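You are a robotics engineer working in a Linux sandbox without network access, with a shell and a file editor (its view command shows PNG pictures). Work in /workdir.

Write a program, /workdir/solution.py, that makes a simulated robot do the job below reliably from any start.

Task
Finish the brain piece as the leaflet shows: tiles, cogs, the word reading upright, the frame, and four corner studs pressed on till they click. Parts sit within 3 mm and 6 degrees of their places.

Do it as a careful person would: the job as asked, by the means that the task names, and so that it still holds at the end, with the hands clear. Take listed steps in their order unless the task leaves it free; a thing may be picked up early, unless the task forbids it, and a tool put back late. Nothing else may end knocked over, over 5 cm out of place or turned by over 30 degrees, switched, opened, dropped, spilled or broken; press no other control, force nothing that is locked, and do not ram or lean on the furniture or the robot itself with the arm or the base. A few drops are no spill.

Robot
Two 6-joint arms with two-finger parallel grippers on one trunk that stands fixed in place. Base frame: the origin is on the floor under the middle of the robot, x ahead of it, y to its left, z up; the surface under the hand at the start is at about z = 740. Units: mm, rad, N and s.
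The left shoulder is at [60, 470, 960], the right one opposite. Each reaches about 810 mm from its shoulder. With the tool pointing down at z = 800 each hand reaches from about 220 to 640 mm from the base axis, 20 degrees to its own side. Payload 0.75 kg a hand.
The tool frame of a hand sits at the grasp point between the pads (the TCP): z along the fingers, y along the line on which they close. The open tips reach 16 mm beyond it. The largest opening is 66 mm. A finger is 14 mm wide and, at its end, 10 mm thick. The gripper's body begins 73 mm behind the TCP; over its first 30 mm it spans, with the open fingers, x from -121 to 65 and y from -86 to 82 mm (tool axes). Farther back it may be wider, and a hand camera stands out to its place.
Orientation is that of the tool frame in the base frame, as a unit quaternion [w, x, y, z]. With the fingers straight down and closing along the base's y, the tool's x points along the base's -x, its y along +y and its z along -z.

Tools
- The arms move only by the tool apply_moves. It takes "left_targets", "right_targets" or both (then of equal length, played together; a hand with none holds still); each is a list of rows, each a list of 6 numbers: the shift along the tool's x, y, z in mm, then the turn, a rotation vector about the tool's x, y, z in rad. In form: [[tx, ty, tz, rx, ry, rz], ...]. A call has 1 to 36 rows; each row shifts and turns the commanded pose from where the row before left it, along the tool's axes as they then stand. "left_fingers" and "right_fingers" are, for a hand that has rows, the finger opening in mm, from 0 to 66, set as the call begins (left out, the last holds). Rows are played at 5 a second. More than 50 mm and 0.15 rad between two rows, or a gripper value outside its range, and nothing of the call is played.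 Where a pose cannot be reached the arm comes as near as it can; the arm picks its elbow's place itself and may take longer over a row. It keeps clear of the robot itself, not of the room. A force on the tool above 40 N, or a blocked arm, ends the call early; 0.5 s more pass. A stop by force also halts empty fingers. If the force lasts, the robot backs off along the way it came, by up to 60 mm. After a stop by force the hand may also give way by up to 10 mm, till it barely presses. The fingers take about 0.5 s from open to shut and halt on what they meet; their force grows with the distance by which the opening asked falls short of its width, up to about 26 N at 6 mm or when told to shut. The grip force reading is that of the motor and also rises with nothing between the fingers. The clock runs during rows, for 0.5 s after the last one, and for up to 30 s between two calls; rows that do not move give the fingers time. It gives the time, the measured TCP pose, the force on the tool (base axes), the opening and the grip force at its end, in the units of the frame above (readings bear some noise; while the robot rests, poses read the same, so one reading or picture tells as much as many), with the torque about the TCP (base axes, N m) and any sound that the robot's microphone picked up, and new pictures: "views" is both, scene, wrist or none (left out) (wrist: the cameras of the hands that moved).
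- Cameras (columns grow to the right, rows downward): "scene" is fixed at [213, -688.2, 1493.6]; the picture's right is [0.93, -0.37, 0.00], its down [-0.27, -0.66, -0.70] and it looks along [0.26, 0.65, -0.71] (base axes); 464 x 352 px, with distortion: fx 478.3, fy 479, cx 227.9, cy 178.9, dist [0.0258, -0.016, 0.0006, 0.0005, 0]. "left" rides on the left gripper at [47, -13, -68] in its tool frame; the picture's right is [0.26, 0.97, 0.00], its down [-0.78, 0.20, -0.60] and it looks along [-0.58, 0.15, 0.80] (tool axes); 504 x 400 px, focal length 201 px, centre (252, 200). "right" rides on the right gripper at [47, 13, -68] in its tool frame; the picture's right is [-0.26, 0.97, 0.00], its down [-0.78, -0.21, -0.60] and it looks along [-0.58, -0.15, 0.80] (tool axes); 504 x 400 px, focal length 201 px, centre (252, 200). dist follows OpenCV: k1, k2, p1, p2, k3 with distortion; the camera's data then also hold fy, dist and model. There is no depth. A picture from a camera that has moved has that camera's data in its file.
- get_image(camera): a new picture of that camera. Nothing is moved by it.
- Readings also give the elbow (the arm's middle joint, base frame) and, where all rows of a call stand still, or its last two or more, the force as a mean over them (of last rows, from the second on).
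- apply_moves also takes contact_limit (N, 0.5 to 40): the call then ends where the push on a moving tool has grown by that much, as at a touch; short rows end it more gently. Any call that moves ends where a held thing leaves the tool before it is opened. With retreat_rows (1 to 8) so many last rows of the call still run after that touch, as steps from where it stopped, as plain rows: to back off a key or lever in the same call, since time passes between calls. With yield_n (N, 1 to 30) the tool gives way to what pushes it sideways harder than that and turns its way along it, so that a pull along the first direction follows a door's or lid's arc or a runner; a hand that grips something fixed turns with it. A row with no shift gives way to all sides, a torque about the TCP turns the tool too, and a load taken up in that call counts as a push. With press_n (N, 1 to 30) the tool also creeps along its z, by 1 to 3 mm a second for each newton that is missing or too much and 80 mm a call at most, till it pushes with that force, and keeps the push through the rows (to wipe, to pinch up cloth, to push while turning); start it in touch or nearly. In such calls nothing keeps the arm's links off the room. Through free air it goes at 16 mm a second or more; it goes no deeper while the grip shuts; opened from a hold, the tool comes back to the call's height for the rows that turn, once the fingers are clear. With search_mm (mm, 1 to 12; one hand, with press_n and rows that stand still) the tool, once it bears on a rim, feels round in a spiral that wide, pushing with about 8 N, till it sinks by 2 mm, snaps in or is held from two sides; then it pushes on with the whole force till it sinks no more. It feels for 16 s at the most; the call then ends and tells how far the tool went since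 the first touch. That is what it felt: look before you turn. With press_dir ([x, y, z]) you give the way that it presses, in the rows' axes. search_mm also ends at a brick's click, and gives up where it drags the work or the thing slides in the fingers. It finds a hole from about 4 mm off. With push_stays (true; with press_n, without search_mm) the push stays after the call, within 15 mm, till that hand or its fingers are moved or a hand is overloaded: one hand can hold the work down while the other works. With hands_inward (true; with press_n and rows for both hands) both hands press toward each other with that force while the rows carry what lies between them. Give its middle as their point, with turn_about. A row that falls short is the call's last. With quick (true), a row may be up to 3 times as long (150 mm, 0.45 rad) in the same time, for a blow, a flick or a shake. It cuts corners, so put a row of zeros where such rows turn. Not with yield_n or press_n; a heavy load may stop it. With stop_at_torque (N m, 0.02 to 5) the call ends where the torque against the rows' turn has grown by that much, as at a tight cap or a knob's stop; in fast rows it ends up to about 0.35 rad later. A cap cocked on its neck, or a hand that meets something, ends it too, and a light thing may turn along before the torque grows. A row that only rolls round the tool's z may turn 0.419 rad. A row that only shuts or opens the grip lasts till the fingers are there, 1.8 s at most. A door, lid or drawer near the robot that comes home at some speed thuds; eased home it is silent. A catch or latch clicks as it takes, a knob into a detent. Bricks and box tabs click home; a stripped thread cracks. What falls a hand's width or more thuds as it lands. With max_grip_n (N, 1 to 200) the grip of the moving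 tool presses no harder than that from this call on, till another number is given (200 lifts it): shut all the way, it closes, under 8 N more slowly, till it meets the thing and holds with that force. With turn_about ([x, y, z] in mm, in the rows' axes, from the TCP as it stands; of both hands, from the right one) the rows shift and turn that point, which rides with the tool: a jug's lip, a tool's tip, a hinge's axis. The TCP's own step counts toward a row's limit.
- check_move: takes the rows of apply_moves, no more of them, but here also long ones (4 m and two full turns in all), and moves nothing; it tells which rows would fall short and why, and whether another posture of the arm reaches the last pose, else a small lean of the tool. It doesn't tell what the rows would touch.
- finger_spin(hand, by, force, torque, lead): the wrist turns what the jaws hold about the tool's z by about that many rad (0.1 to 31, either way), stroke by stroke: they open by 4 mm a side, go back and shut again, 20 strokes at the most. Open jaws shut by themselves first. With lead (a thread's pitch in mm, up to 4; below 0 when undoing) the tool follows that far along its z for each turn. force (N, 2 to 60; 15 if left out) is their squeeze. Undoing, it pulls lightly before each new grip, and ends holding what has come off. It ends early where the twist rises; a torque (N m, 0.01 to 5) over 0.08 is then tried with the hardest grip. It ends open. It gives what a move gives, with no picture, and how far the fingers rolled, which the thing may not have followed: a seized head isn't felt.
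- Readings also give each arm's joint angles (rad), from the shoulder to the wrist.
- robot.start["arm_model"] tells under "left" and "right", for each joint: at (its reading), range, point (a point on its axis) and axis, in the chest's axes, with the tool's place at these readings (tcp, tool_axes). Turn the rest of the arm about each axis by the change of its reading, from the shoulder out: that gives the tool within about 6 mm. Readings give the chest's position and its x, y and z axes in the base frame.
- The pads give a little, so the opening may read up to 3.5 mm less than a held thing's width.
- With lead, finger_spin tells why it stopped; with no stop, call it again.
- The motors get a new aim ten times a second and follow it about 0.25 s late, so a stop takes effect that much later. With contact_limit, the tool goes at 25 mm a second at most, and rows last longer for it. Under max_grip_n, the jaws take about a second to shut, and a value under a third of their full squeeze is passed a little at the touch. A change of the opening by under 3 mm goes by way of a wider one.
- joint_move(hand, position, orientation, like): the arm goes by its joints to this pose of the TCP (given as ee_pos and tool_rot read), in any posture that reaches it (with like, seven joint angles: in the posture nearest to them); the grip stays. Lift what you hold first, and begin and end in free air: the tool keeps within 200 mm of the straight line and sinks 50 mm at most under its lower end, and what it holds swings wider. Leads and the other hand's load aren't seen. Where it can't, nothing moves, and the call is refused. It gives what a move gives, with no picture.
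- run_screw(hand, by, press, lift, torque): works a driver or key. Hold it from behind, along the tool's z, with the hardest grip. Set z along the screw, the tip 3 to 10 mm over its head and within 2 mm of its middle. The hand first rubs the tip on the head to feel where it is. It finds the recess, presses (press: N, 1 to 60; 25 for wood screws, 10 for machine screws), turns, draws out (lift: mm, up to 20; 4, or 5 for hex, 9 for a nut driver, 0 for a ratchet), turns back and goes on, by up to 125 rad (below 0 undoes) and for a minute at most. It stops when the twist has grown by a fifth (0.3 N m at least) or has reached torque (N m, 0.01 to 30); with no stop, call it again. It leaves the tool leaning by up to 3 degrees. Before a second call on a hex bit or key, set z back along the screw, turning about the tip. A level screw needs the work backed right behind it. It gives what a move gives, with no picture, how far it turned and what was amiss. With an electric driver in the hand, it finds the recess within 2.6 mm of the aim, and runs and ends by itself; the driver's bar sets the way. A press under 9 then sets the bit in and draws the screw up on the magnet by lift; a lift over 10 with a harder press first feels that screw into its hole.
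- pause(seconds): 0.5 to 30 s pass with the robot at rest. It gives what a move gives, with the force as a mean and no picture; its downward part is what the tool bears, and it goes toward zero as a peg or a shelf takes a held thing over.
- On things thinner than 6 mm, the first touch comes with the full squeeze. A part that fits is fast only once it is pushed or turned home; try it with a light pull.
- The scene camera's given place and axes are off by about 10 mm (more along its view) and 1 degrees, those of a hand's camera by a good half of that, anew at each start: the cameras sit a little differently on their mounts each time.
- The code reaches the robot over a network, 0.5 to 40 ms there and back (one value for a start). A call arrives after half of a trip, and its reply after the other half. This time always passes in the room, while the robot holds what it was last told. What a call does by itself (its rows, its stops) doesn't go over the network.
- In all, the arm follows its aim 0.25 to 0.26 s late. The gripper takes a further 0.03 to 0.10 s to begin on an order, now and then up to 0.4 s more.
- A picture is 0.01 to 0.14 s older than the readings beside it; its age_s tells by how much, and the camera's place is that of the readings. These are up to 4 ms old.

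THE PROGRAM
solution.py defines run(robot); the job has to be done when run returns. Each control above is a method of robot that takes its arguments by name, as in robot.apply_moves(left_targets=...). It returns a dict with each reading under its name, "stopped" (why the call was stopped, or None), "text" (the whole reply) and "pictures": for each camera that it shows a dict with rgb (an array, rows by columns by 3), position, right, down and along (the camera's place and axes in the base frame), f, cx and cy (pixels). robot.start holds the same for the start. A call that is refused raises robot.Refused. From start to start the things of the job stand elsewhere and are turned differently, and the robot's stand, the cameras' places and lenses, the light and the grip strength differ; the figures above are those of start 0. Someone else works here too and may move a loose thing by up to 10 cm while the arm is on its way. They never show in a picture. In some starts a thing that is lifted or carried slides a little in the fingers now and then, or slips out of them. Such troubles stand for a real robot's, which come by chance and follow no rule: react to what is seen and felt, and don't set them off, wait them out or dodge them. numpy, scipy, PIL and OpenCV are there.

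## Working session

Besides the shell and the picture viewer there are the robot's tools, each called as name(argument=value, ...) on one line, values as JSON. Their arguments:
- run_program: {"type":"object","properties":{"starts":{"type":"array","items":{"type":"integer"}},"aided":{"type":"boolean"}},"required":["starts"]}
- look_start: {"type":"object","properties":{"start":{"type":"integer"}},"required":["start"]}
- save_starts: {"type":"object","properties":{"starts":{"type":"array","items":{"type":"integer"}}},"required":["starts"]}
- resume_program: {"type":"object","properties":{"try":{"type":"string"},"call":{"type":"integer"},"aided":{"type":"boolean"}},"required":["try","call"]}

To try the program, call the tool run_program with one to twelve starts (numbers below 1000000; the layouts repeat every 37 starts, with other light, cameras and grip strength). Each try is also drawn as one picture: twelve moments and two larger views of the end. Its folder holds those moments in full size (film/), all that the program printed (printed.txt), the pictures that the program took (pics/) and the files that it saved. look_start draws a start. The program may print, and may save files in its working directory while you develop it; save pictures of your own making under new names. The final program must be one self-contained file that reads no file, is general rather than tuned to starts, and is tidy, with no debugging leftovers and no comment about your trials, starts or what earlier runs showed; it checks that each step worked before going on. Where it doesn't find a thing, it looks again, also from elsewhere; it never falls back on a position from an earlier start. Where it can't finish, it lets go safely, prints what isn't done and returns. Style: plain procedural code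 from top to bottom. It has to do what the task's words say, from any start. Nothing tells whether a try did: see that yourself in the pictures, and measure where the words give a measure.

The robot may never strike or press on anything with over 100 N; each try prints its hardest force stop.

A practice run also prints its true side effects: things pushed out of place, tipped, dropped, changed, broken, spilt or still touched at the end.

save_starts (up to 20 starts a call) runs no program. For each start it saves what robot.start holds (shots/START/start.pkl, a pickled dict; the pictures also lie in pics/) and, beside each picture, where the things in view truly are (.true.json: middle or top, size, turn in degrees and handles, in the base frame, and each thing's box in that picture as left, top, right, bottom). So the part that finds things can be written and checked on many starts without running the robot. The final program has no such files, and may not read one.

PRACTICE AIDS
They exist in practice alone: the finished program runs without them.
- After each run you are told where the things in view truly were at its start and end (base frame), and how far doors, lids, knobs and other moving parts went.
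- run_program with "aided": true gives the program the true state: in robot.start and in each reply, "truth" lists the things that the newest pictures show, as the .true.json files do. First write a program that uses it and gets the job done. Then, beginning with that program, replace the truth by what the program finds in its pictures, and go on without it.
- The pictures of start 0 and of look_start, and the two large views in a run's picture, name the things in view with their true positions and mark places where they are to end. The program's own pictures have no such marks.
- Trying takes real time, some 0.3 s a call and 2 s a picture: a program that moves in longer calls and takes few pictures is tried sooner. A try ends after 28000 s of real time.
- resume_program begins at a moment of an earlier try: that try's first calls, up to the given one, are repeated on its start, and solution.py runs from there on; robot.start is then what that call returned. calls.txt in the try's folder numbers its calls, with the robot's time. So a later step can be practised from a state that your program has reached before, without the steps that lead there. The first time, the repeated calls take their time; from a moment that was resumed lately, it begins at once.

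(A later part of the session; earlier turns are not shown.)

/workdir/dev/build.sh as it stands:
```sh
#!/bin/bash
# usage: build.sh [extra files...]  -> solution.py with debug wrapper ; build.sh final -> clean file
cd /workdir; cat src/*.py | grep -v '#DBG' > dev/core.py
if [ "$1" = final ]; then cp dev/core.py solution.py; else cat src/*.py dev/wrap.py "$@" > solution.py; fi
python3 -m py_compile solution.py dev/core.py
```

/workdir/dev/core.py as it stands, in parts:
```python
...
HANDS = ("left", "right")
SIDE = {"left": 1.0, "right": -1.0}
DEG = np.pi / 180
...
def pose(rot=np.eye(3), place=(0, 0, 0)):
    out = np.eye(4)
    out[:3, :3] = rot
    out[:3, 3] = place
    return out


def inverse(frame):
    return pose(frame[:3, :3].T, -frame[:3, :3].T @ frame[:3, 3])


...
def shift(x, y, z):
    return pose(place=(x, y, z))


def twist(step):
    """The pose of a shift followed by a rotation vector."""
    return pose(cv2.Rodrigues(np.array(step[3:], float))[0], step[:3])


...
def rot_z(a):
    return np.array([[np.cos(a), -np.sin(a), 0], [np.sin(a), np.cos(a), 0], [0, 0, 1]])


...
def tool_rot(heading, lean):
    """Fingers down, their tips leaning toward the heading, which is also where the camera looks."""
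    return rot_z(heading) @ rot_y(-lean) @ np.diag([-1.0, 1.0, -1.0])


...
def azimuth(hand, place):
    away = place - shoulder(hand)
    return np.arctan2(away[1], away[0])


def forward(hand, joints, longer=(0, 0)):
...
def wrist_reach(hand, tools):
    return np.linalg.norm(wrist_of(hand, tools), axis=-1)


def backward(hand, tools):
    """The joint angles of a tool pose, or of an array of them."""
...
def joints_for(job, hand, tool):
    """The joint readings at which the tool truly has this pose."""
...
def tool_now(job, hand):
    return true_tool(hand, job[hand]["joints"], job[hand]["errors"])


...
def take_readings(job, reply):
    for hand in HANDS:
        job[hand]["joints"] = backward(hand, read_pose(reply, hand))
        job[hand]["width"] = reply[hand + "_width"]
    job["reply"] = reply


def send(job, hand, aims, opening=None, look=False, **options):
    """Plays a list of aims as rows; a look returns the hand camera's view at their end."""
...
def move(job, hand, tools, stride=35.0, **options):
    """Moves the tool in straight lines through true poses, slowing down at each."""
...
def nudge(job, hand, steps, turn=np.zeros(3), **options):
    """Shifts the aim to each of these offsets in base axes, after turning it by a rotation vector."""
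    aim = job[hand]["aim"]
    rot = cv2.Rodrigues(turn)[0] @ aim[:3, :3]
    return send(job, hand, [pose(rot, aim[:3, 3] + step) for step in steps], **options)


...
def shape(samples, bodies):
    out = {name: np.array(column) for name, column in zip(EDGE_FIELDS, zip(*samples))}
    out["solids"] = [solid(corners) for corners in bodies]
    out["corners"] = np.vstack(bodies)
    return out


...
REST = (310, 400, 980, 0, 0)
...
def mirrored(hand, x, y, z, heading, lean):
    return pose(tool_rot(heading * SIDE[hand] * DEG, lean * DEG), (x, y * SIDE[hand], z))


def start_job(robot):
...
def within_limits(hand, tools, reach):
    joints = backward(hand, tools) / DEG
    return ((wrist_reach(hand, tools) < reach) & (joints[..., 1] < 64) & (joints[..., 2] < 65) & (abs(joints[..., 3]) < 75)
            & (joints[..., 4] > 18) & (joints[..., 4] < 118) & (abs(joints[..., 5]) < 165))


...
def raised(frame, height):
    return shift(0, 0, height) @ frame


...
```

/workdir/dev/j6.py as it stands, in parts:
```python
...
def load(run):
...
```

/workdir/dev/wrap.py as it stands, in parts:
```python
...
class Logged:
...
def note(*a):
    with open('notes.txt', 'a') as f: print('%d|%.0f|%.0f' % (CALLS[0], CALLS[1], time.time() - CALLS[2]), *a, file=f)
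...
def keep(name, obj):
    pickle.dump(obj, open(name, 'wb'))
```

View /workdir/start0/pics/000_scene.png

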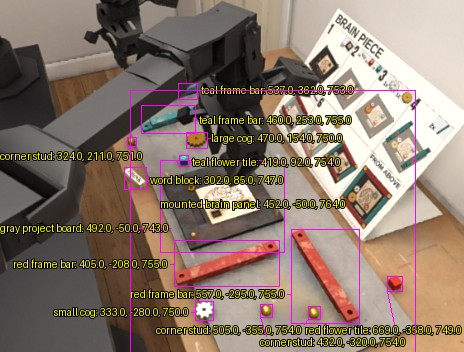

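```bash
cd /workdir; cat dev/x5.py dev/e1.py; cat dev/res.py; ls runs/011_start12; grep -v "lower" runs/011_start12/notes.txt | cut -c1-170 | head -120
```

```text
TAKE_UP = np.array([4.0, 0, 9, 7, 0, 7]) * 1e-3
SLACK = np.array([0.5, 0, 5, 5, 0, 2]) * 1e-3
def lower2(job, hand, carried, goal, stride, free=0.0, slant=np.zeros(2), back=0, gain=0.7, wrist=0.7):
    arm = job[hand]; way = arm["way"]; out = []
    for _ in range(30):
        now = tool_now(job, hand) @ carried
        height = now[2, 3] - goal[2, 3]
        miss = goal[:2, 3] + slant * height - now[:2, 3]
        turn = Rotation.from_matrix(goal[:3, :3] @ now[:3, :3].T).as_rotvec()
        R = rot_z(-arm["joints"][0])
        out.append(np.r_[height, R[:2, :2] @ miss, R @ turn / DEG])
        if height < 0.7: break
        down = min(stride, height + 0.3)
        onward = joints_for(job, hand, shift(*-slant * down, -down) @ now @ inverse(carried)) - arm["joints"]
        error = joints_for(job, hand, shift(*slant * height, height) @ goal @ inverse(carried)) - arm["joints"]
        step = onward.copy()
        if height > free + 0.3:
            moving = (abs(error) > SLACK) & (TAKE_UP > 0)
            fix = gain * error * moving
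            flips = moving & (np.sign(error) != way)
            way[flips] *= -1
            slopes = np.array([(forward(hand, arm["joints"] + 1e-4 * axis) @ carried - forward(hand, arm["joints"]) @ carried)[:3, 3] / 1e-4 for axis in np.eye(6)]).T
            fix[2] *= 1 - flips[2]*0
            want = slopes @ (wrist * error - fix)
            fix[[1, 4]] = np.linalg.lstsq(slopes[:, [1, 4]], want, rcond=None)[0]
            step += fix + flips * way * TAKE_UP
        aim = forward(hand, backward(hand, arm["aim"]) + step)
        send(job, hand, [raised(aim, 2.3 * k) for k in range(back, -1, -1)])
    return np.array(out)

def lower1(job, hand, carried, goal, stride, free=0.0):
    out = []
    for _ in range(30):
        now = tool_now(job, hand) @ carried
        height = now[2, 3] - goal[2, 3]
        miss = goal[:2, 3] - now[:2, 3]
        turn = Rotation.from_matrix(goal[:3, :3] @ now[:3, :3].T).as_rotvec()
        R = rot_z(-job[hand]["joints"][0])
        out.append(np.r_[height, R[:2, :2] @ miss, R @ turn / DEG])
        if height < 0.7: break
        down, steering = min(stride, height + 0.3), height > free + 0.3
        turn = 0.6 * turn * (abs(turn) > [0.007, 0.007, 0.002]) * steering
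        aside = 0.75 * miss * steering - np.cross(turn, now[:3, 3] - tool_now(job, hand)[:3, 3])[:2]
        nudge(job, hand, [np.r_[aside, -down]], turn)
    return np.array(out)

def run(robot):
    robot = Logged(robot); job = start_job(robot)
    for hand in HANDS: move(job, hand, [mirrored(hand, *REST)])
    rng = np.random.default_rng(int(abs(robot.start["left_ee_pos"][0]) * 10)); res = []
    for hand in HANDS:
        for trial in range(6):
            while True:
                place = np.array([rng.uniform(340, 500), rng.uniform(-60, 200) * SIDE[hand], 825])
                tool = pose(tool_rot(azimuth(hand, place) + rng.uniform(-1, 1), rng.choice([0, 0, 10, 25]) * DEG), place)
                if within_limits(hand, tool, 596) and wrist_reach(hand, tool) > 480: break
            for method in range(4):
                away = rng.uniform(-40, 40, 2); away[0] = -abs(away[0]) - 20
                before = raised(tool, 38)
                move(job, hand, [shift(*away, 10) @ before, before, raised(tool, 18)])
                job[hand]["way"] = np.where(backward(hand, job[hand]["aim"]) - job[hand]["joints"] > job[hand]["band"].mean(0), 1.0, -1.0)
                carried = shift(0, 0, 15); goal = shift(*rng.normal(0, 0.8, 2), -5) @ tool @ twist([0, 0, 0, *rng.normal(0, 0.006, 3)]) @ carried
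                if method == 0: out = lower1(job, hand, carried, goal, 2.3, 5)
                if method == 1: out = lower2(job, hand, carried, goal, 2.3, 5)
                if method == 2: out = lower2(job, hand, carried, goal, 2.3, 5, back=2)
                if method == 3: out = lower2(job, hand, carried, goal, 2.3, 5, gain=0.5, wrist=0.5)
                res.append((hand, method, wrist_reach(hand, tool), out)); keep("res.pkl", res)
        move(job, hand, [raised(tool, 60), mirrored(hand, *REST)])
import sys,pickle; sys.path.insert(0,'/workdir/dev'); from plot import *
np.set_printoptions(suppress=True,linewidth=220,precision=2)
R=sum([pickle.load(open(f'/workdir/runs/{r}/res.pkl','rb')) for r in sys.argv[1:]],[])
M=sorted({r[1] for r in R}); ims=[]
for m in M:
    E=[r[3] for r in R if r[1]==m]
    at=np.array([o[np.argmax(o[:,0]<5.3)] for o in E]); end=np.array([o[-1] for o in E])
    print(m,len(E),'calls %.1f'%np.mean([len(o) for o in E]),'start',np.sqrt(np.mean([o[0,1:]**2 for o in E],0)),'entry rms',np.sqrt((at[:,1:]**2).mean(0)),'max',abs(at[:,1:]).max(0),'end',np.sqrt((end**2).mean(0)))
    ims.append(np.hstack([panel([(np.r_[o[:,k],np.full(20,o[-1,k])][:14],tuple(int(v) for v in np.random.randint(0,200,3))) for o in E],430,210,f'{m} {k}',dots=False) for k in (1,2,5)]))
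cv2.imwrite('/workdir/dev/a.png',np.vstack(ims))
"""judge a pasted truth? no: prints goal positions for a layout"""
import sys,pickle; sys.path.insert(0,'dev'); from core import *
T=pickle.load(open('dev/truth0.pkl','rb')); K=part_kinds()
for S in sys.argv[1:]:
    p=[t for t in T[int(S)%37] if 'panel' in t['name']][0]; P=level(*p['centre'][:2],756,p['yaw']*DEG)
    print(S,p['centre'],p['yaw'],[(n,carry(P@g,[0,0,K[n]['size'][2]/2]).round(1).tolist()) for n,g in STEPS])
calls.txt
film
film.png
job0.pkl
job1.pkl
job10.pkl
job11.pkl
job12.pkl
job2.pkl
job3.pkl
job4.pkl
job5.pkl
job6.pkl
job7.pkl
job8.pkl
job9.pkl
log.pkl
notes.txt
pics
printed.txt
snaps.pkl
solution.py
18|55|59 SURVEY True [403.15  -3.03] -90.16895731642722 [('teal bar', '0.92', 474, 406), ('teal bar', '0.89', 508, 284), ('red bar', '0.89', 508, -248), ('red bar', '0.86
18|55|59 STEP 0 red tile
18|55|60   travel right 0 [ 346.37 -128.41  837.15]
20|71|73   inspect red tile dist 229 True 0.86 [ 362.88 -179.39  755.91] tilt 0 yaw -12 False
20|71|73   plan right final True gap 5 rough False lean 0 0 [379.04 -39.86 776.7 ]
20|71|73   travel right 0 [ 363.6  -175.96  822.11]
21|77|78   hover 0.94 n 90 [-0.17 -0.09 -0.71] [0.16 0.31 0.02]
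22|79|79   hover 0.94 n 90 [ 0.2   0.17 -0.61] [ 0.77  0.31 -0.37]
29|85|84   closed w 16.5 of 17.0 [-2.03 -0.46 -1.3 ] 32.9
30|86|87   held 0.92 n 38 w 16.3 [ 0.24  0.42 -0.08] [-0.63 -0.25 -0.05]
30|86|87   travel right 0 [378.96 -42.58 801.84]
31|90|91   held 0.92 n 38 w 16.3 [0.15 0.51 0.12] [ 0.16 -0.05 -0.02]
31|90|91   panel 0.91 n 145 [-0.    0.37  0.17] [-0.08 -0.13  0.04]
44|100|105   held 0.68 n 49 w 16.3 [-0.27 -2.36  0.19] [-0.18  0.36 -0.49]
44|100|105   left 1.2
46|103|109   aim check [ 6.23  3.51 19.54 -0.03  0.03  0.  ]
47|104|110   check 0.92 [ 0.46 -0.24  2.17 -0.7   0.02 -0.45]
47|104|110 STEP 1 teal tile
47|104|111   travel right 0 [ 310. -400.  980.]
48|110|114   travel left 0 [609.43 143.3  839.69]
50|116|124   inspect teal tile dist 3 True 0.90 [591.74 102.71 754.18] tilt 2 yaw -58 False
50|116|124   plan left final True gap 5 rough False lean 26 25 [445.25 -36.78 778.99]
50|116|124   travel left 0 [588.25 105.82 822.56]
51|122|128   hover 0.90 n 70 [-0.09 -0.53 -0.19] [0.01 0.01 0.09]
52|124|130   hover 0.88 n 70 [ 0.14 -0.49 -0.09] [-0.32  0.21  0.02]
58|129|134   closed w 16.3 of 17.0 [ 2.58 -0.84  1.71] 33.2
59|131|137   held 0.80 n 50 w 16.3 [ 0.14  0.71 -0.41] [-0.56 -0.04  0.02]
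59|131|137   travel left 0 [445.16 -37.48 807.87]
60|135|142   held 0.84 n 50 w 16.3 [ 0.35  0.56 -0.58] [-0.03 -0.04  0.11]
60|135|142   panel 0.89 n 131 [-0.19  0.09 -0.26] [ 0.19 -0.12 -0.06]
74|145|155   held 0.57 n 50 w 16.2 [ 0.13 -0.29 -0.3 ] [ 0.22 -0.02 -0.47]
74|145|155   left 0.8
76|149|160   aim check [14.88 -3.31 18.86  0.02  0.03 -0.01]
77|150|161   check 0.88 [-1.01 -0.04  2.5  -1.78  2.14 -0.42]
77|150|161 STEP 2 small cog
77|150|162   travel left 0 [310. 400. 980.]
78|155|166   travel right 0 [543.92 -24.07 840.82]
80|162|176   inspect small cog dist 3 True 0.90 [583.1  -46.48 751.28] tilt 0 yaw 35 False
80|162|176   plan right final True gap 5 rough False lean 30 30 [396.76  47.6  781.33]
80|162|176   travel right 0 [578.94 -49.38 817.11]
81|167|180   hover 0.89 n 50 [ 0.38  0.17 -0.58] [ 0.04  0.02 -0.06]
82|169|182   hover 0.89 n 50 [0.03 0.14 0.07] [-0.06 -0.17 -0.05]
88|174|187   closed w 29.3 of 32.0 [ 3.95 -0.54  1.15] 32.8
89|176|190   held 0.86 n 46 w 29.3 [-0.15 -0.44  0.42] [-1.58 -0.1  -0.62]
89|176|190   travel right 0 [397.53  49.39 813.99]
90|180|195   held 0.90 n 47 w 29.3 [-0.48 -0.14 -1.47] [-0.03 -0.05  0.  ]
90|180|195   panel 0.88 n 140 [ 0.2   0.25 -0.18] [0.09 0.26 0.14]
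107|193|212   held 0.85 n 44 w 28.9 [-3.71  0.77 -4.85] [-0.76  0.36  0.38]
107|193|212   left 1.3
109|196|215   aim check [18.96 -1.08 16.05  0.    0.04  0.01]
110|198|217   check 0.86 [ 1.61  0.27  0.4  -0.12 -0.04  0.44]
110|198|217 STEP 3 large cog
110|198|217   travel right 0 [ 310. -400.  980.]
111|203|221   travel left 0 [489.38 181.19 847.1 ]
113|209|230   inspect large cog dist 3 True 0.82 [445.8  161.2  750.58] tilt 0 yaw 24 False
113|209|230   plan left final True gap 5 rough False lean 0 0 [359.31  42.35 779.  ]
113|209|230   travel left 0 [448.62 159.12 814.08]
114|214|235   hover 0.89 n 70 [-0.26 -0.08  0.45] [-0.02 -0.05  0.11]
115|216|237   hover 0.86 n 70 [-0.   -0.03 -0.44] [ 0.05  0.13 -0.45]
122|222|242   closed w 45.3 of 48.0 [-1.06 -0.06 -1.29] 32.5
123|224|245   held 0.81 n 68 w 45.3 [ 0.03  0.09 -0.  ] [-0.38 -0.01  0.08]
123|224|245   travel left 0 [358.03  43.08 808.79]
124|228|250   held 0.79 n 68 w 45.3 [-0.07  0.09 -0.03] [0.01 0.02 0.02]
124|228|250   panel 0.95 n 249 [0.29 0.66 0.07] [-0.02  0.03 -0.1 ]
139|239|265   held 0.79 n 68 w 45.3 [-0.22 -0.16  0.12] [ 0.07  0.05 -0.19]
139|239|265   left 0.6
141|242|267   aim check [ 4.27  2.47 17.2  -0.02  0.03 -0.  ]
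142|243|269   check 0.83 [ 0.18  0.08  0.77  0.72 -0.04  0.05]
142|243|269 STEP 4 word
142|243|269   travel left 0 [310. 400. 980.]
143|248|272   travel right 0 [ 374.16 -194.53  855.5 ]
145|254|280   inspect word dist 0 True 0.85 [ 381.91 -243.75  753.75] tilt 0 yaw -78 False
145|254|280   plan right final True gap 5 rough False lean 0 0 [345.09 -21.36 773.2 ]
145|254|280   travel right 0 [ 381.17 -240.33  819.45]
146|261|285   hover 0.90 n 174 [ 0.18  0.85 -1.47] [ 2.5   0.23 -0.26]
147|262|287   hover 0.91 n 174 [-0.46 -0.24  0.48] [-1.81  0.05  0.3 ]
153|267|290   closed w 14.5 of 16.0 [0.4  0.66 0.83] 33.0
154|269|293   held 0.87 n 105 w 14.5 [-0.32 -0.29 -0.35] [-0.4  -0.02 -0.41]
154|269|293   travel right 0 [344.99 -21.26 797.6 ]
155|273|297   held 0.87 n 104 w 14.5 [-0.28 -0.18  0.29] [ 0.05 -0.07 -0.29]
155|273|297   panel 0.97 n 74 [0.57 1.4  0.2 ] [-0.17 -0.19 -0.04]
167|283|309   held 0.96 n 85 w 14.5 [ 0.14 -4.72  0.05] [-0.74  0.01 -0.36]
167|283|309   left 2.7
169|286|312   aim check [ 6.78  3.02 21.01 -0.02  0.04  0.  ]
170|287|314   check 0.62 [ 2.59  0.55  5.54  4.5  -5.5  -0.53]
170|287|314 STEP 5 teal bar
170|287|314   travel right 0 [ 310. -400.  980.]
171|293|317   travel left 0 [495.99 335.08 920.  ]
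173|297|327   inspect teal bar dist 0 True 0.85 [507.03 285.03 753.96] tilt 0 yaw 157 False
173|297|328   plan left final True gap 5 rough False lean 0 0 [443.91  84.85 779.2 ]
173|297|328   travel left 0 [469.59 300.81 818.01]
174|306|333   hover 0.84 n 136 [ 0.51 -0.72 -0.31] [-0.14  0.34 -0.  ]
175|308|335   hover 0.80 n 130 [-0.09 -0.01  0.12] [-0.1  -0.26 -0.05]
181|313|339   closed w 22.7 of 24.0 [-2.46  0.21  0.54] 33.0
182|315|341   held 0.75 n 112 w 22.7 [0.11 0.12 0.04] [ 0.36  0.03 -0.56]
182|315|341   travel left 0 [445.96  84.98 822.29]
183|322|348   held 0.70 n 112 w 22.7 [-0.17  0.   -0.08] [-0.12  0.03 -0.24]
183|322|348   panel 0.98 n 112 [-0.17  1.27  0.22] [ 0.28  0.05 -0.09]
203|338|368   held 0.68 n 112 w 22.7 [ 0.03 -0.2  -0.06] [-0.04  0.13  0.23]
203|338|368   left -0.6
205|341|370   aim check [-2.86 -4.16 17.89  0.03 -0.03  0.  ]
206|342|372   check 0.77 [ 0.13 -0.42 -0.86  0.3   0.19  0.21]
206|342|372 STEP 6 teal bar
206|342|373   travel left 0 [523.21 391.25 914.  ]
208|350|384   inspect teal bar dist 0 True 0.81 [476.33 407.1  752.28] tilt 7 yaw 6 False
208|350|390   plan left final False gap 5 rough False lean 9 5 [254.   -78.07 763.92]
208|350|390   travel left 0 [434.46 407.42 817.26]
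209|364|398   hover 0.86 n 142 [ 0.48 -0.2  -0.69] [-0.08  0.3  -0.05]
210|366|400   hover 0.83 n 131 [-0.18 -0.11 -0.39] [-0.25  0.05  0.  ]
216|371|405   closed w 22.9 of 24.0 [ 0.25 -0.68  0.26] 33.0
217|372|407   held 0.77 n 111 w 22.9 [ 0.31 -0.11  0.19] [-0.29 -0.21 -0.39]
217|372|408   travel left 0 [254.   -78.07 781.92]
218|378|414   held 0.75 n 112 w 22.9 [ 0.21 -0.04 -0.1 ] [-0.16  0.08  0.44]
223|384|419   travel left 0 [310. 400. 980.]
224|390|422   travel right 0 [248.89 -70.59 914.15]
226|395|431   inspect teal bar dist 1 True 0.76 [ 254.8  -119.55  749.4 ] tilt 0 yaw 90 False
226|395|431   plan right final True gap 5 rough False lean 0 0 [362.39 -90.91 779.2 ]
226|395|431   travel right 0 [ 254.61 -160.05  813.6 ]
227|403|436   hover 0.84 n 192 [-0.02  0.33 -1.38] [-1.22 -0.67 -0.01]
228|404|438   hover 0.74 n 180 [ 0.46  0.31 -0.36] [-0.91 -0.21 -0.03]
```

```bash
cd /workdir; awk -F'|' '($1>=90 && $1<=110)||($1>=155 && $1<=170)||($1>=183&&$1<=206)' runs/011_start12/notes.txt | cut -c1-150 | cut -d'|' -f1,3-
```

```text
90|195   held 0.90 n 47 w 29.3 [-0.48 -0.14 -1.47] [-0.03 -0.05  0.  ]
90|195   panel 0.88 n 140 [ 0.2   0.25 -0.18] [0.09 0.26 0.14]
90|195     lower 35.2 behind 0.0 [-0.95 -1.91] [-0.14  0.77  0.01] [1.7, 2.3, 6.0]
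91|196     lower 31.7 behind 0.0 [ 1.04 -0.15] [-0.01  0.47 -0.13] [-1.9, -2.3, 4.4]
92|197     lower 29.1 behind 0.0 [2.24 0.04] [ 0.14  0.27 -0.21] [-5.9, -7.4, 3.9]
93|197     lower 24.9 behind 0.0 [1.85 1.39] [ 0.42 -0.   -0.19] [-13.1, -16.7, 1.7]
94|198     lower 21.1 behind 0.0 [0.04 0.91] [ 0.48 -0.11 -0.21] [-12.3, -16.6, 4.9]
95|199     lower 18.4 behind 0.0 [ 0.22 -0.04] [ 0.19 -0.32  0.16] [-10.0, -12.5, 5.1]
96|200     lower 17.8 behind 1.4 [-0.44 -0.78] [-0.02 -0.19  0.14] [-4.9, -6.4, 6.2]
97|201     lower 15.8 behind 1.4 [-0.37 -0.65] [ 0.04 -0.29  0.12] [-5.0, -4.7, 5.0]
98|202     lower 15.9 behind 3.5 [-0.91 -1.79] [-0.35 -0.14  0.19] [2.2, 3.5, 6.5]
99|202     lower 13.3 behind 2.9 [ 0.09 -0.74] [-0.37 -0.16  0.15] [3.3, 4.5, 5.7]
100|203     lower 10.0 behind 1.6 [ 0.69 -0.38] [-0.27 -0.33 -0.43] [-5.7, -8.0, 3.3]
101|204     lower 6.7 behind 0.3 [0.67 1.01] [-0.06 -0.48 -0.45] [-6.6, -9.0, 4.4]
102|205     lower 5.9 behind 1.5 [0.79 0.8 ] [-0.07 -0.48 -0.45] [-3.4, -3.1, 5.5]
103|206     lower 2.9 behind 0.5 [1.14 0.87] [-0.11 -0.65 -0.51] [-2.4, -2.6, 5.7]
104|207     lower 2.3 behind 1.9 [1.1  0.52] [-0.32 -0.53 -0.53] [0.6, 1.8, 5.3]
105|208     lower 1.3 behind 2.9 [0.73 0.81] [-0.32 -0.53 -0.54] [-0.9, -0.1, 8.6]
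106|210     lower 1.3 behind 4.2 [0.53 0.72] [-0.31 -0.5  -0.69] [-3.6, -4.2, 9.9]
107|212   held 0.85 n 44 w 28.9 [-3.71  0.77 -4.85] [-0.76  0.36  0.38]
107|212   left 1.3
109|215   aim check [18.96 -1.08 16.05  0.    0.04  0.01]
110|217   check 0.86 [ 1.61  0.27  0.4  -0.12 -0.04  0.44]
110|217 STEP 3 large cog
110|217   travel right 0 [ 310. -400.  980.]
155|297   held 0.87 n 104 w 14.5 [-0.28 -0.18  0.29] [ 0.05 -0.07 -0.29]
155|297   panel 0.97 n 74 [0.57 1.4  0.2 ] [-0.17 -0.19 -0.04]
155|297     lower 24.2 behind 0.0 [-1.52  2.9 ] [-0.05  0.45  0.32] [0.2, -0.6, 5.3]
156|298     lower 20.4 behind 0.0 [-0.36  3.67] [0.33 0.23 0.28] [-9.6, -15.8, 3.9]
157|298     lower 17.0 behind 0.0 [-0.44  0.27] [0.08 0.15 0.2 ] [-10.6, -17.1, 2.5]
158|299     lower 14.8 behind 0.0 [0.73 0.41] [ 0.33 -0.1   0.12] [-7.4, -14.4, 3.6]
159|300     lower 12.4 behind 0.0 [1.08 0.84] [ 0.4  -0.18  0.1 ] [-11.0, -17.0, 3.4]
160|301     lower 9.8 behind 0.0 [0.81 0.34] [ 0.41 -0.2  -0.07] [-10.2, -17.4, 4.7]
161|301     lower 8.3 behind 0.5 [ 0.42 -0.67] [ 0.41 -0.19 -0.07] [-11.4, -17.4, 4.7]
162|302     lower 7.5 behind 1.7 [-0.96 -4.65] [-0.65  0.02 -0.28] [1.1, 2.5, 5.0]
163|303     lower 3.7 behind 0.0 [-0.74 -2.56] [-0.58  0.07 -0.33] [8.0, 14.0, 5.5]
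164|304     lower 3.4 behind 1.7 [-0.75 -2.61] [-0.66  0.15 -0.34] [6.7, 9.4, 9.0]
165|305     lower 3.1 behind 3.4 [-0.75 -2.72] [-0.66  0.15 -0.34] [4.2, 8.2, 8.8]
166|306     lower 2.9 behind 5.2 [-0.85 -2.92] [-0.66  0.15 -0.34] [2.8, 5.8, 11.2]
167|309   held 0.96 n 85 w 14.5 [ 0.14 -4.72  0.05] [-0.74  0.01 -0.36]
167|309   left 2.7
169|312   aim check [ 6.78  3.02 21.01 -0.02  0.04  0.  ]
170|314   check 0.62 [ 2.59  0.55  5.54  4.5  -5.5  -0.53]
170|314 STEP 5 teal bar
170|314   travel right 0 [ 310. -400.  980.]
183|348   held 0.70 n 112 w 22.7 [-0.17  0.   -0.08] [-0.12  0.03 -0.24]
183|348   panel 0.98 n 112 [-0.17  1.27  0.22] [ 0.28  0.05 -0.09]
183|348     lower 42.8 behind 0.0 [-1.19  1.46] [ 0.09 -0.04  0.03] [3.2, -1.9, 5.2]
184|349     lower 39.6 behind 0.0 [ 0.42 -0.02] [ 0.06 -0.31  0.22] [5.2, -5.1, 4.4]
185|350     lower 39.2 behind 1.5 [-0.07  0.39] [ 0.06 -0.08  0.23] [2.7, -1.9, 5.2]
186|351     lower 36.5 behind 0.8 [ 0.18 -0.47] [-0.06 -0.2   0.23] [-0.5, 0.3, 4.0]
187|351     lower 32.4 behind 0.0 [ 0.06 -0.39] [ 0.07 -0.08 -0.21] [4.6, -3.6, 4.6]
188|352     lower 31.3 behind 0.9 [-0.19 -0.01] [ 0.07  0.03 -0.33] [-1.0, 1.5, 3.0]
189|353     lower 28.9 behind 0.6 [ 0.96 -0.03] [-0.05 -0.31  0.02] [-3.1, 3.6, 3.8]
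190|353     lower 26.8 behind 0.4 [0.52 0.03] [ 0.07 -0.2   0.14] [-2.1, 2.2, 3.9]
191|354     lower 23.6 behind 0.0 [ 1.11 -0.57] [-0.16 -0.43  0.14] [-11.5, 10.8, 2.2]
192|355     lower 21.3 behind 0.0 [ 0.88 -0.23] [-0.04 -0.32  0.15] [-6.3, 5.6, 3.6]
193|356     lower 19.0 behind 0.0 [ 0.73 -0.28] [-0.16 -0.44  0.15] [-6.1, 5.9, 4.3]
194|357     lower 17.2 behind 0.2 [0.19 0.06] [-0.04 -0.32  0.15] [-4.5, 3.2, 3.3]
195|358     lower 16.5 behind 1.5 [-0.29  0.76] [ 0.18 -0.09  0.16] [2.6, -1.8, 5.6]
196|359     lower 14.0 behind 0.9 [-0.24  0.65] [ 0.19 -0.21  0.16] [-0.4, -0.2, 4.6]
197|360     lower 10.1 behind 0.0 [0.21 0.24] [-0.04 -0.33  0.17] [-6.2, 5.0, 3.6]
198|361     lower 8.0 behind 0.0 [-0.22  0.99] [ 0.07 -0.21  0.17] [-1.7, 2.4, 3.9]
199|362     lower 7.2 behind 1.2 [-0.32  0.53] [ 0.19 -0.21  0.17] [4.2, -2.1, 5.4]
200|363     lower 5.3 behind 1.3 [-0.11  0.93] [ 0.19 -0.21  0.18] [2.6, -2.3, 4.3]
201|364     lower 2.7 behind 0.7 [-0.4   1.02] [ 0.19 -0.21  0.18] [2.7, -2.6, 5.6]
202|365     lower -0.0 behind 0.0 [-0.14  0.88] [ 0.08 -0.1   0.19] [3.7, -3.1, 6.5]
203|368   held 0.68 n 112 w 22.7 [ 0.03 -0.2  -0.06] [-0.04  0.13  0.23]
203|368   left -0.6
205|370   aim check [-2.86 -4.16 17.89  0.03 -0.03  0.  ]
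206|372   check 0.77 [ 0.13 -0.42 -0.86  0.3   0.19  0.21]
206|372 STEP 6 teal bar
206|373   travel left 0 [523.21 391.25 914.  ]
```

```bash
cd /workdir; grep -v "lower" runs/011_start12/notes.txt | cut -c1-190 | awk -F'|' '$1>=228' | grep -v travel| cut -d'|' -f1,3- | head -130
```

```text
228|438   hover 0.74 n 180 [ 0.46  0.31 -0.36] [-0.91 -0.21 -0.03]
236|443   closed w 22.8 of 24.0 [0.87 0.4  1.14] 32.6
237|446   held 0.79 n 138 w 22.8 [-1.06  0.39 -0.38] [ 0.21  0.17 -1.14]
238|451   held 0.78 n 134 w 22.8 [0.29 0.15 0.03] [-0.05  0.03 -0.19]
238|452   panel 1.00 n 33 [0.39 1.03 0.08] [0.04 0.08 0.03]
259|471   held 0.72 n 140 w 22.8 [-0.15 -0.22  0.19] [-0.01 -0.12  0.05]
259|471   left 0.4
261|473   aim check [ 3.4  -5.43 13.01  0.03  0.02  0.01]
262|475   check 0.89 [ 0.24 -0.38 -0.68  0.57 -0.66  0.07]
262|475 STEP 7 red bar
264|483   inspect red bar dist 2 True 0.82 [ 506.81 -248.26  755.04] tilt 0 yaw 90 False
264|484   plan right final True gap 5 rough False lean 0 0 [314.98 -59.27 779.2 ]
265|489   hover 0.91 n 191 [-0.77  0.63 -0.54] [ 0.77 -0.42  0.1 ]
266|492   hover 0.90 n 191 [ 0.21  0.35 -0.34] [ 0.16 -0.17 -0.01]
273|500   closed w 22.8 of 24.0 [1.23 3.36 0.12] 33.3
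274|504   held 0.83 n 142 w 22.8 [ 0.09  0.09 -1.11] [-0.1   0.86 -0.88]
275|511   held 0.82 n 150 w 22.8 [-0.26 -0.05  0.04] [ 0.01 -0.06  0.16]
275|511   panel 1.00 n 51 [0.33 1.49 0.24] [-0.03 -0.04 -0.07]
295|541   held 0.49 n 160 w 22.7 [ 0.57 -0.34  0.76] [ 0.02 -0.72 -1.09]
295|541   left 2.6
297|547   aim check [ 6.37  2.54 13.18 -0.02  0.03  0.01]
298|549   check 0.68 [ 1.31 -1.96  6.61 -4.77 -2.01 -0.4 ]
298|549 STEP 8 red bar
300|559   inspect red bar dist 2 True 0.85 [ 564.37 -248.29  755.37] tilt 0 yaw 90 False
300|559   plan right final True gap 5 rough False lean 10 10 [491.   -54.65 780.52]
301|565   hover 0.90 n 194 [-0.46  0.58 -1.03] [ 0.6  -0.31  0.09]
302|568   hover 0.89 n 196 [ 0.16 -0.09 -0.25] [ 0.05 -0.19  0.02]
310|574   closed w 22.8 of 24.0 [-0.63 -0.11 -2.88] 32.9
311|578   held 0.87 n 162 w 22.8 [ 1.36  0.44 -0.33] [-0.38 -0.15 -1.09]
312|584   held 0.87 n 162 w 22.8 [ 0.42  0.01 -0.11] [ 0.07 -0.07 -0.01]
312|584   panel 0.98 n 48 [ 1.51  1.35 -0.17] [-0.05  0.07 -0.23]
326|604   held 0.80 n 159 w 22.8 [ 0.24  0.08 -0.07] [ 0.01  0.04 -0.12]
326|604   left 8.4
328|607   aim check [ 9.18  4.49 19.89 -0.04  0.02  0.01]
329|609   check 0.91 [ 0.26 -0.11 -0.32 -0.24 -0.45  0.16]
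329|609 STEP 9 stud
332|622   inspect stud dist 6 True 0.60 [358.42 131.87 752.82] tilt 0 yaw -2 False
332|622   plan left final True gap 5 rough False lean 0 0 [317.15  82.2  792.2 ]
333|626   hover 0.66 n 36 [ 0.05 -0.55  0.32] [-0.01 -0.02  0.02]
334|629   hover 0.64 n 36 [0.1  0.31 0.01] [-0.03 -0.01  0.03]
341|635   closed w 17.9 of 19.0 [ 0.04 -0.6   0.31] 33.3
342|637   held 0.83 n 21 w 17.9 [ 0.01 -0.11  0.01] [-0.39  0.14  0.21]
343|642   held 0.54 n 21 w 17.9 [ 0.01 -0.08 -0.12] [-0.1  -0.08 -0.04]
343|642   panel 0.92 n 94 [1.33 0.87 0.88] [ 0.23  0.44 -0.14]
353|664   spiral 1.8
356|671   held 0.48 n 21 w 17.9 [ 0.03 -0.07 -0.09] [-0.04  0.18 -0.09]
356|671   left 0.5
357|676   pressed 8 [ 1.68 -0.88 -1.86] [0.8, -1.3, 10.8] 0.0, 1.0]]
heard: snap {'stopped': None, 'time': 569.0, 'heard': 'snap'}
358|682   pressed 15 [ 2.42 -1.81 -3.17] [-1.6, 3.8, 18.4] 03, 0.0001, 1.0]] {'stopped': None, 'time': 571.2}
359|688   pressed 22 [ 2.75 -2.34 -3.27] [-4.0, 6.1, 26.7] 04, 0.0001, 1.0]] {'stopped': None, 'time': 573.3}
360|695   pressed 30 [ 2.9  -3.27 -3.57] [-5.4, 10.3, 35.0] 06, 0.0002, 1.0]] {'stopped': None, 'time': 575.5}
361|699   held 0.48 n 21 w 17.8 [ 0.06 -0.03 -0.12] [-0.23  0.3  -0.15]
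361|699   aim check [-6.4   0.76 -1.68 -0.   -0.03  0.01]
363|706   aim check [ 7.05  0.29 38.03  0.    0.03  0.  ]
364|708   check 0.51 [ 1.86 -1.74 -0.14  1.1   2.01  6.37]
364|708 STEP 10 stud
366|714   inspect stud dist 2 True 0.80 [259.53  -0.26 747.84] tilt 0 yaw 2 False
366|715   plan left final True gap 5 rough False lean 5 5 [492.87  83.24 792.92]
367|719   hover 0.78 n 38 [-0.01 -0.2  -0.3 ] [-0.05  0.06  0.03]
368|722   hover 0.68 n 38 [-0.43  0.15  0.55] [-0.04  0.02 -0.13]
372|727   closed w 18.1 of 19.0 [ 2.98 -2.85  2.09] 32.7
373|730   held 0.74 n 22 w 17.8 [-0.01  0.11  0.04] [-0.77 -0.   -0.37]
374|737   held 0.76 n 22 w 17.8 [ 0.12 -0.23  0.33] [-0.75  0.04  0.62]
374|737   panel 0.97 n 33 [-0.01 -0.8  -0.67] [ 0.02 -0.01 -0.13]
377|751   spiral 1.8
378|754   held 0.46 n 22 w 18.0 [ 0.07 -0.03  0.13] [-0.09  0.22 -0.08]
378|754   left -0.4
379|758   pressed 8 [ 4.95 -0.68 -0.75] [14.4, -11.5, 11.9] 0.0, 1.0]] {'stopped': None, 'time': 612.1}
380|762   pressed 15 [ 5.55 -1.27 -1.35] [2.3, -0.3, 17.8] 04, 0.0001, 1.0]] {'stopped': None, 'time': 614.2}
381|768   pressed 22 [ 6.67 -2.4  -4.36] [-2.8, 4.5, 25.8] 06, 0.0001, 1.0]] {'stopped': None, 'time': 616.4}
382|773   pressed 30 [ 7.89 -3.37 -4.57] [-0.8, 2.5, 35.3] 09, 0.0002, 1.0]] {'stopped': None, 'time': 618.5}
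383|776   held 0.41 n 21 w 18.0 [0.01 0.09 0.08] [-1.55  0.2  -0.57]
383|776   aim check [-8.96  0.97 18.22 -0.   -0.05  0.01]
385|783   aim check [ 2.78  0.58 50.78  0.   -0.03 -0.  ]
386|786   check 0.13 [ 0.99 -0.51  1.06 -1.86  2.65  0.28]
386|786 STEP 11 stud
389|801   inspect stud dist 0 True 0.82 [ 306.53 -154.87  754.89] tilt 0 yaw 1 False
389|801   plan right final True gap 5 rough False lean 0 0 [315.8  -87.39 792.2 ]
390|805   hover 0.00 n 36 [0. 0. 0.] [0. 0. 0.]
392|812   inspect stud dist 70 False 0.02 [ 294.48 -144.85  755.68] tilt 90 yaw 90 True
394|819   inspect stud dist 0 True 0.82 [ 389.61 -134.04  754.21] tilt 0 yaw -1 False
394|819   plan right final True gap 5 rough False lean 0 0 [315.8  -87.39 792.2 ]
395|823   hover 0.78 n 36 [-0.01  0.38 -0.74] [0.25 0.15 0.14]
396|825   hover 0.72 n 36 [ 0.33  0.11 -0.39] [-0.13 -0.07 -0.35]
402|829   closed w 17.8 of 19.0 [1.01 1.38 0.74] 32.8
403|832   held 0.62 n 26 w 17.8 [-0.13  0.41  0.13] [-0.45 -0.22 -1.09]
404|836   held 0.66 n 26 w 17.8 [-0.06  0.    1.41] [-0.   -0.08  0.06]
404|836   panel 0.27 n 52 [ 1.07 -0.29 -0.13] [ 0.1  -0.28  0.05]
416|849   held 0.71 n 24 w 17.8 [ 0.05 -0.28 -0.03] [-0.22  0.07  0.55]
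416|849   left -1.0
417|853   pressed 8 [ 1.7   0.82 -2.07] [-3.8, -8.0, 13.1] 0.0, 1.0]] {'stopped': None, 'time': 675.2}
418|857   pressed 15 [ 2.34  2.3  -2.5 ] [-2.3, -6.1, 19.0] 2, -0.0001, 1.0]] {'stopped': None, 'time': 677.4}
419|863   pressed 22 [ 3.39  3.83 -3.14] [-8.0, -14.2, 27.3] 3, -0.0001, 1.0]] {'stopped': None, 'time': 679.5}
420|867 STOPPED stopped in row 5 (right hand): the force on the tool passed its limit at 41 N (the readings are from after the stop); the commanded pose is now the measured one time: 681
left_ee_pos: [302.1, 401.6, 924.5]
left_tool_rot: [0.002, -0.03, 0.999, -0.016]
left_force: [4.8, -1.5, 2.6]
left_mean force: [2.4, -0.2, -0.89]
left_moment: [0.07, 0.4, 0.01]
left_width: 65.9
left_grasp_force: 0.1
left_joint angles: [0.251, -0.248, 0.0, 2.309, 0.037, 1.068, 0.293]
left_elbow: [43.5, 472.8, 1265.7]
right_ee_pos: [319.8, -82.6, 790.8]
right_tool_rot: [0.012, -0.569, 0.821, 0.03]
right_force: [4.0, 5.6, 4.9]
right_mean force: [-6.27, -12.93, 31.91]
right_moment: [0.05, -0.12, 0.0]
right_width: 17.5
right_grasp_force: 32.8
right_joint angles: [0.958, 0.606, 0.0, 1.62, 0.065, 0.874, -0.295]
right_elbow: [183.8, -290.6, 1174.8]
right joints allow a turn about the tool's z of: [3.316, -2.618]
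chest position: [-0.1, -0.0, 960.1]
chest axes: [[1.0, 0.0, 0.0002], [0.0, 1.0, 0.0001], [-0.0002, -0.0001, 1.0]]
stops so far: 1, the hardest at 41 N
stopped in row 5 (right hand): the force on the tool passed its limit at 41 N (the readings are from after the stop); the commanded pose is now the measured one
420|867   pressed 30 [ 3.69  4.63 -2.84] [4.0, 5.6, 4.9] 2, -0.0001, 1.0]]
stops so far: 1, the hardest at 41 N
stopped in row 5 (right hand): the force on the tool passed its limit at 41 N (the readings are from after the stop); the commanded pose is now the measured one {'stopped': 'stopped in row 5
421|870   held 0.49 n 21 w 17.5 [-0.11 -0.14  0.34] [ 0.26 -0.17  0.1 ]
421|870   aim check [ 0.03  0.1  -0.1  -0.   -0.   -0.  ]
423|876   aim check [ 6.44  0.73 14.62 -0.01  0.03  0.01]
424|878   check 0.05 [ 0.71 -1.35 -0.21  1.09  0.65 -0.04]
424|878 STEP 12 stud
426|885   inspect stud dist 3 True 0.76 [ 297.07 -222.46  754.87] tilt 7 yaw 2 True
426|888   plan right final False gap 5 rough False lean 2 5 [ 317.46 -212.54  764.31]
427|893   hover 0.83 n 36 [ 0.13  0.11 -1.07] [ 0.21 -0.12  0.09]
428|895   hover 0.88 n 36 [ 0.15  0.36 -0.73] [ 0.11 -0.06 -0.02]
```

```bash
cd /workdir; cat > dev/x6.py <<'EOF'

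BACK = np.array([12, 62, 27, 26, 26, 26]) * 1e-3
def resync(job, hand, tool):
    x, y, z, w = Rotation.from_matrix(tool[:3, :3]).as_quat()
    reply = job["robot"].joint_move(hand=hand, position=[float(v) for v in tool[:3, 3]], orientation=[float(v) for v in (w, x, y, z)])
    take_readings(job, reply); job[hand]["aim"] = tool
    note("resync", hand, (backward(hand, tool) - job[hand]["joints"]) * 1e3, reply["text"].split("chest axes")[-1][60:])

def errs(job, hand, carried, goal):
    now = tool_now(job, hand) @ carried
    R = rot_z(-job[hand]["joints"][0])
    return np.r_[R @ (goal[:3, 3] - now[:3, 3]), R @ Rotation.from_matrix(goal[:3, :3] @ now[:3, :3].T).as_rotvec() / DEG]

def run(robot):
    robot = Logged(robot); job = start_job(robot)
    for hand in HANDS: move(job, hand, [mirrored(hand, *REST)])
    rng = np.random.default_rng(int(abs(robot.start["left_ee_pos"][0]) * 10)); res = []
    for hand in HANDS:
        note("before", hand, (backward(hand, job[hand]["aim"]) - job[hand]["joints"]) * 1e3)
        resync(job, hand, raised(mirrored(hand, *REST), -30))
        for trial in range(7):
            while True:
                place = np.array([rng.uniform(340, 500), rng.uniform(-60, 200) * SIDE[hand], 825])
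                tool = pose(tool_rot(azimuth(hand, place) + rng.uniform(-1, 1), rng.choice([0, 0, 10, 25]) * DEG), place)
                if within_limits(hand, tool, 596) and wrist_reach(hand, tool) > 480: break
            for method in range(2):
                away = rng.uniform(-40, 40, 2); away[0] = -abs(away[0]) - 20
                before = raised(tool, 38)
                move(job, hand, [shift(*away, 10) @ before, before, raised(tool, 12)])
                carried = shift(0, 0, 15); goal = shift(*rng.normal(0, 0.8, 2), 0) @ tool @ twist([0, 0, 0, *rng.normal(0, 0.006, 3)]) @ carried
                want = joints_for(job, hand, goal @ inverse(carried))
                onward = joints_for(job, hand, raised(goal, -1) @ inverse(carried)) - want
                way = np.where(abs(onward) > 2e-4, np.sign(onward), 1.0)
                band = job[hand]["band"]
                aim = want + band.mean(0) + way * (band[1] - band[0]) / 2
                out = []; offs = []
                for it in range(4):
                    parts = (1, 1, 1, 0.4, 0.2, 0.1, 0.04, 0, 0) if method == 0 else (1, 1, 0.3, 0.1, 0)
                    send(job, hand, [forward(hand, aim - part * way * BACK) for part in parts])
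                    out.append(errs(job, hand, carried, goal)); offs.append(aim - job[hand]["joints"])
                    aim = aim + want - job[hand]["joints"]
                send(job, hand, [job[hand]["aim"]] * 8); out.append(errs(job, hand, carried, goal))
                for it in range(3):
                    nudge(job, hand, [[0, 0, -1.5], [0, 0, -3]]); out.append(errs(job, hand, carried, goal))
                res.append((hand, method, wrist_reach(hand, tool), np.array(out), way, np.array(offs))); keep("res.pkl", res)
        move(job, hand, [raised(tool, 60), mirrored(hand, *REST)])
EOF
cat > dev/e2.py <<'EOF'
import sys,pickle; import numpy as np
np.set_printoptions(suppress=True,linewidth=220,precision=2)
R=sum([pickle.load(open(f'/workdir/runs/{r}/res.pkl','rb')) for r in sys.argv[1:]],[])
for m in sorted({r[1] for r in R}):
    E=np.array([r[3] for r in R if r[1]==m]); print('method',m,len(E))
    for k in range(E.shape[1]): print(k,'mean',E[:,k].mean(0),'rms',np.sqrt((E[:,k]**2).mean(0)),'max',abs(E[:,k]).max(0))
EOF
dev/build.sh dev/x6.py
```

```text
(no output)
```

run_program(starts=[12,5], aided=true)

```text
start 12: the program ran to its end; ended at 486 s after 258 calls; force stops 0; side effects: none; picture: runs/013_start12/film.png
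truly, at the start (base frame, mm): mounted brain panel middle [402.0, 0.0, 764.0], turned -90.0 degrees; teal flower tile middle [590.0, 106.0, 754.0], turned 122.0 degrees; red flower tile middle [363.0, -177.0, 754.0], turned 168.0 degrees; large cog middle [444.0, 164.0, 750.0], turned -163.0 degrees; small cog middle [583.0, -43.0, 750.0], turned 103.0 degrees; word block middle [382.0, -241.0, 753.0], turned -78.0 degrees; teal frame bar middle [474.0, 409.0, 752.0], turned 6.0 degrees; red frame bar middle [507.0, -245.0, 755.0], turned -90.0 degrees; teal frame bar middle [505.0, 287.0, 755.0], turned -23.0 degrees; red frame bar middle [565.0, -245.0, 755.0], turned -90.0 degrees; corner stud middle [357.0, 135.0, 754.0], turned -146.0 degrees; corner stud middle [259.0, 3.0, 748.0], turned -88.0 degrees; corner stud middle [306.0, -152.0, 754.0], turned -71.0 degrees; corner stud middle [297.0, -220.0, 754.0], turned -145.0 degrees; gray project board middle [442.0, 0.0, 743.0], turned -90.0 degrees
truly, at the end (base frame, mm): mounted brain panel middle [402.0, 0.0, 764.0], turned -90.0 degrees; teal flower tile middle [590.0, 106.0, 754.0], turned 122.0 degrees; red flower tile middle [363.0, -177.0, 754.0], turned 168.0 degrees; large cog middle [444.0, 164.0, 750.0], turned -163.0 degrees; small cog middle [583.0, -43.0, 750.0], turned 103.0 degrees; word block middle [382.0, -241.0, 753.0], turned -78.0 degrees; teal frame bar middle [474.0, 409.0, 752.0], turned 6.0 degrees; red frame bar middle [507.0, -245.0, 755.0], turned -90.0 degrees; teal frame bar middle [505.0, 287.0, 755.0], turned -23.0 degrees; red frame bar middle [565.0, -245.0, 755.0], turned -90.0 degrees; corner stud middle [357.0, 135.0, 754.0], turned -146.0 degrees; corner stud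 middle [259.0, 3.0, 748.0], turned -88.0 degrees; corner stud middle [306.0, -152.0, 754.0], turned -71.0 degrees; corner stud middle [297.0, -220.0, 754.0], turned -145.0 degrees; red t-shirt middle [412.0, -750.0, 742.0]

start 5: the program ran to its end; ended at 481 s after 258 calls; force stops 0; side effects: none; picture: runs/013_start5/film.png
truly, at the start (base frame, mm): mounted brain panel middle [452.0, -50.0, 764.0], turned -90.0 degrees; teal flower tile middle [575.0, 71.0, 754.0], turned -78.0 degrees; red flower tile middle [497.0, -258.0, 754.0], turned 142.0 degrees; large cog middle [343.0, 279.0, 750.0], turned -143.0 degrees; small cog middle [299.0, -51.0, 744.0], turned 1.0 degrees; word block middle [516.0, 123.0, 753.0], turned -7.0 degrees; teal frame bar middle [506.0, 245.0, 755.0], turned -4.0 degrees; red frame bar middle [557.0, -295.0, 755.0], turned -90.0 degrees; teal frame bar middle [540.0, 322.0, 755.0], turned -177.0 degrees; red frame bar middle [615.0, -295.0, 755.0], turned -90.0 degrees; corner stud middle [431.0, -183.0, 754.0], turned -61.0 degrees; corner stud middle [435.0, 156.0, 754.0], turned -46.0 degrees; corner stud middle [325.0, -260.0, 751.0], turned 60.0 degrees; corner stud middle [456.0, -250.0, 754.0], turned 84.0 degrees; gray project board middle [492.0, -50.0, 743.0], turned -90.0 degrees
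truly, at the end (base frame, mm): mounted brain panel middle [452.0, -50.0, 764.0], turned -90.0 degrees; teal flower tile middle [575.0, 71.0, 754.0], turned -78.0 degrees; red flower tile middle [497.0, -258.0, 754.0], turned 142.0 degrees; large cog middle [343.0, 279.0, 750.0], turned -143.0 degrees; small cog middle [299.0, -51.0, 744.0], turned 1.0 degrees; word block middle [516.0, 123.0, 753.0], turned -7.0 degrees; teal frame bar middle [506.0, 245.0, 755.0], turned -4.0 degrees; red frame bar middle [557.0, -295.0, 755.0], turned -90.0 degrees; teal frame bar middle [540.0, 322.0, 755.0], turned -177.0 degrees; red frame bar middle [615.0, -295.0, 755.0], turned -90.0 degrees; corner stud middle [431.0, -183.0, 754.0], turned -61.0 degrees; corner stud middle [435.0, 156.0, 754.0], turned -46.0 degrees; corner stud middle [325.0, -260.0, 751.0], turned 60.0 degrees; corner stud middle [456.0, -250.0, 754.0], turned 84.0 degrees
```

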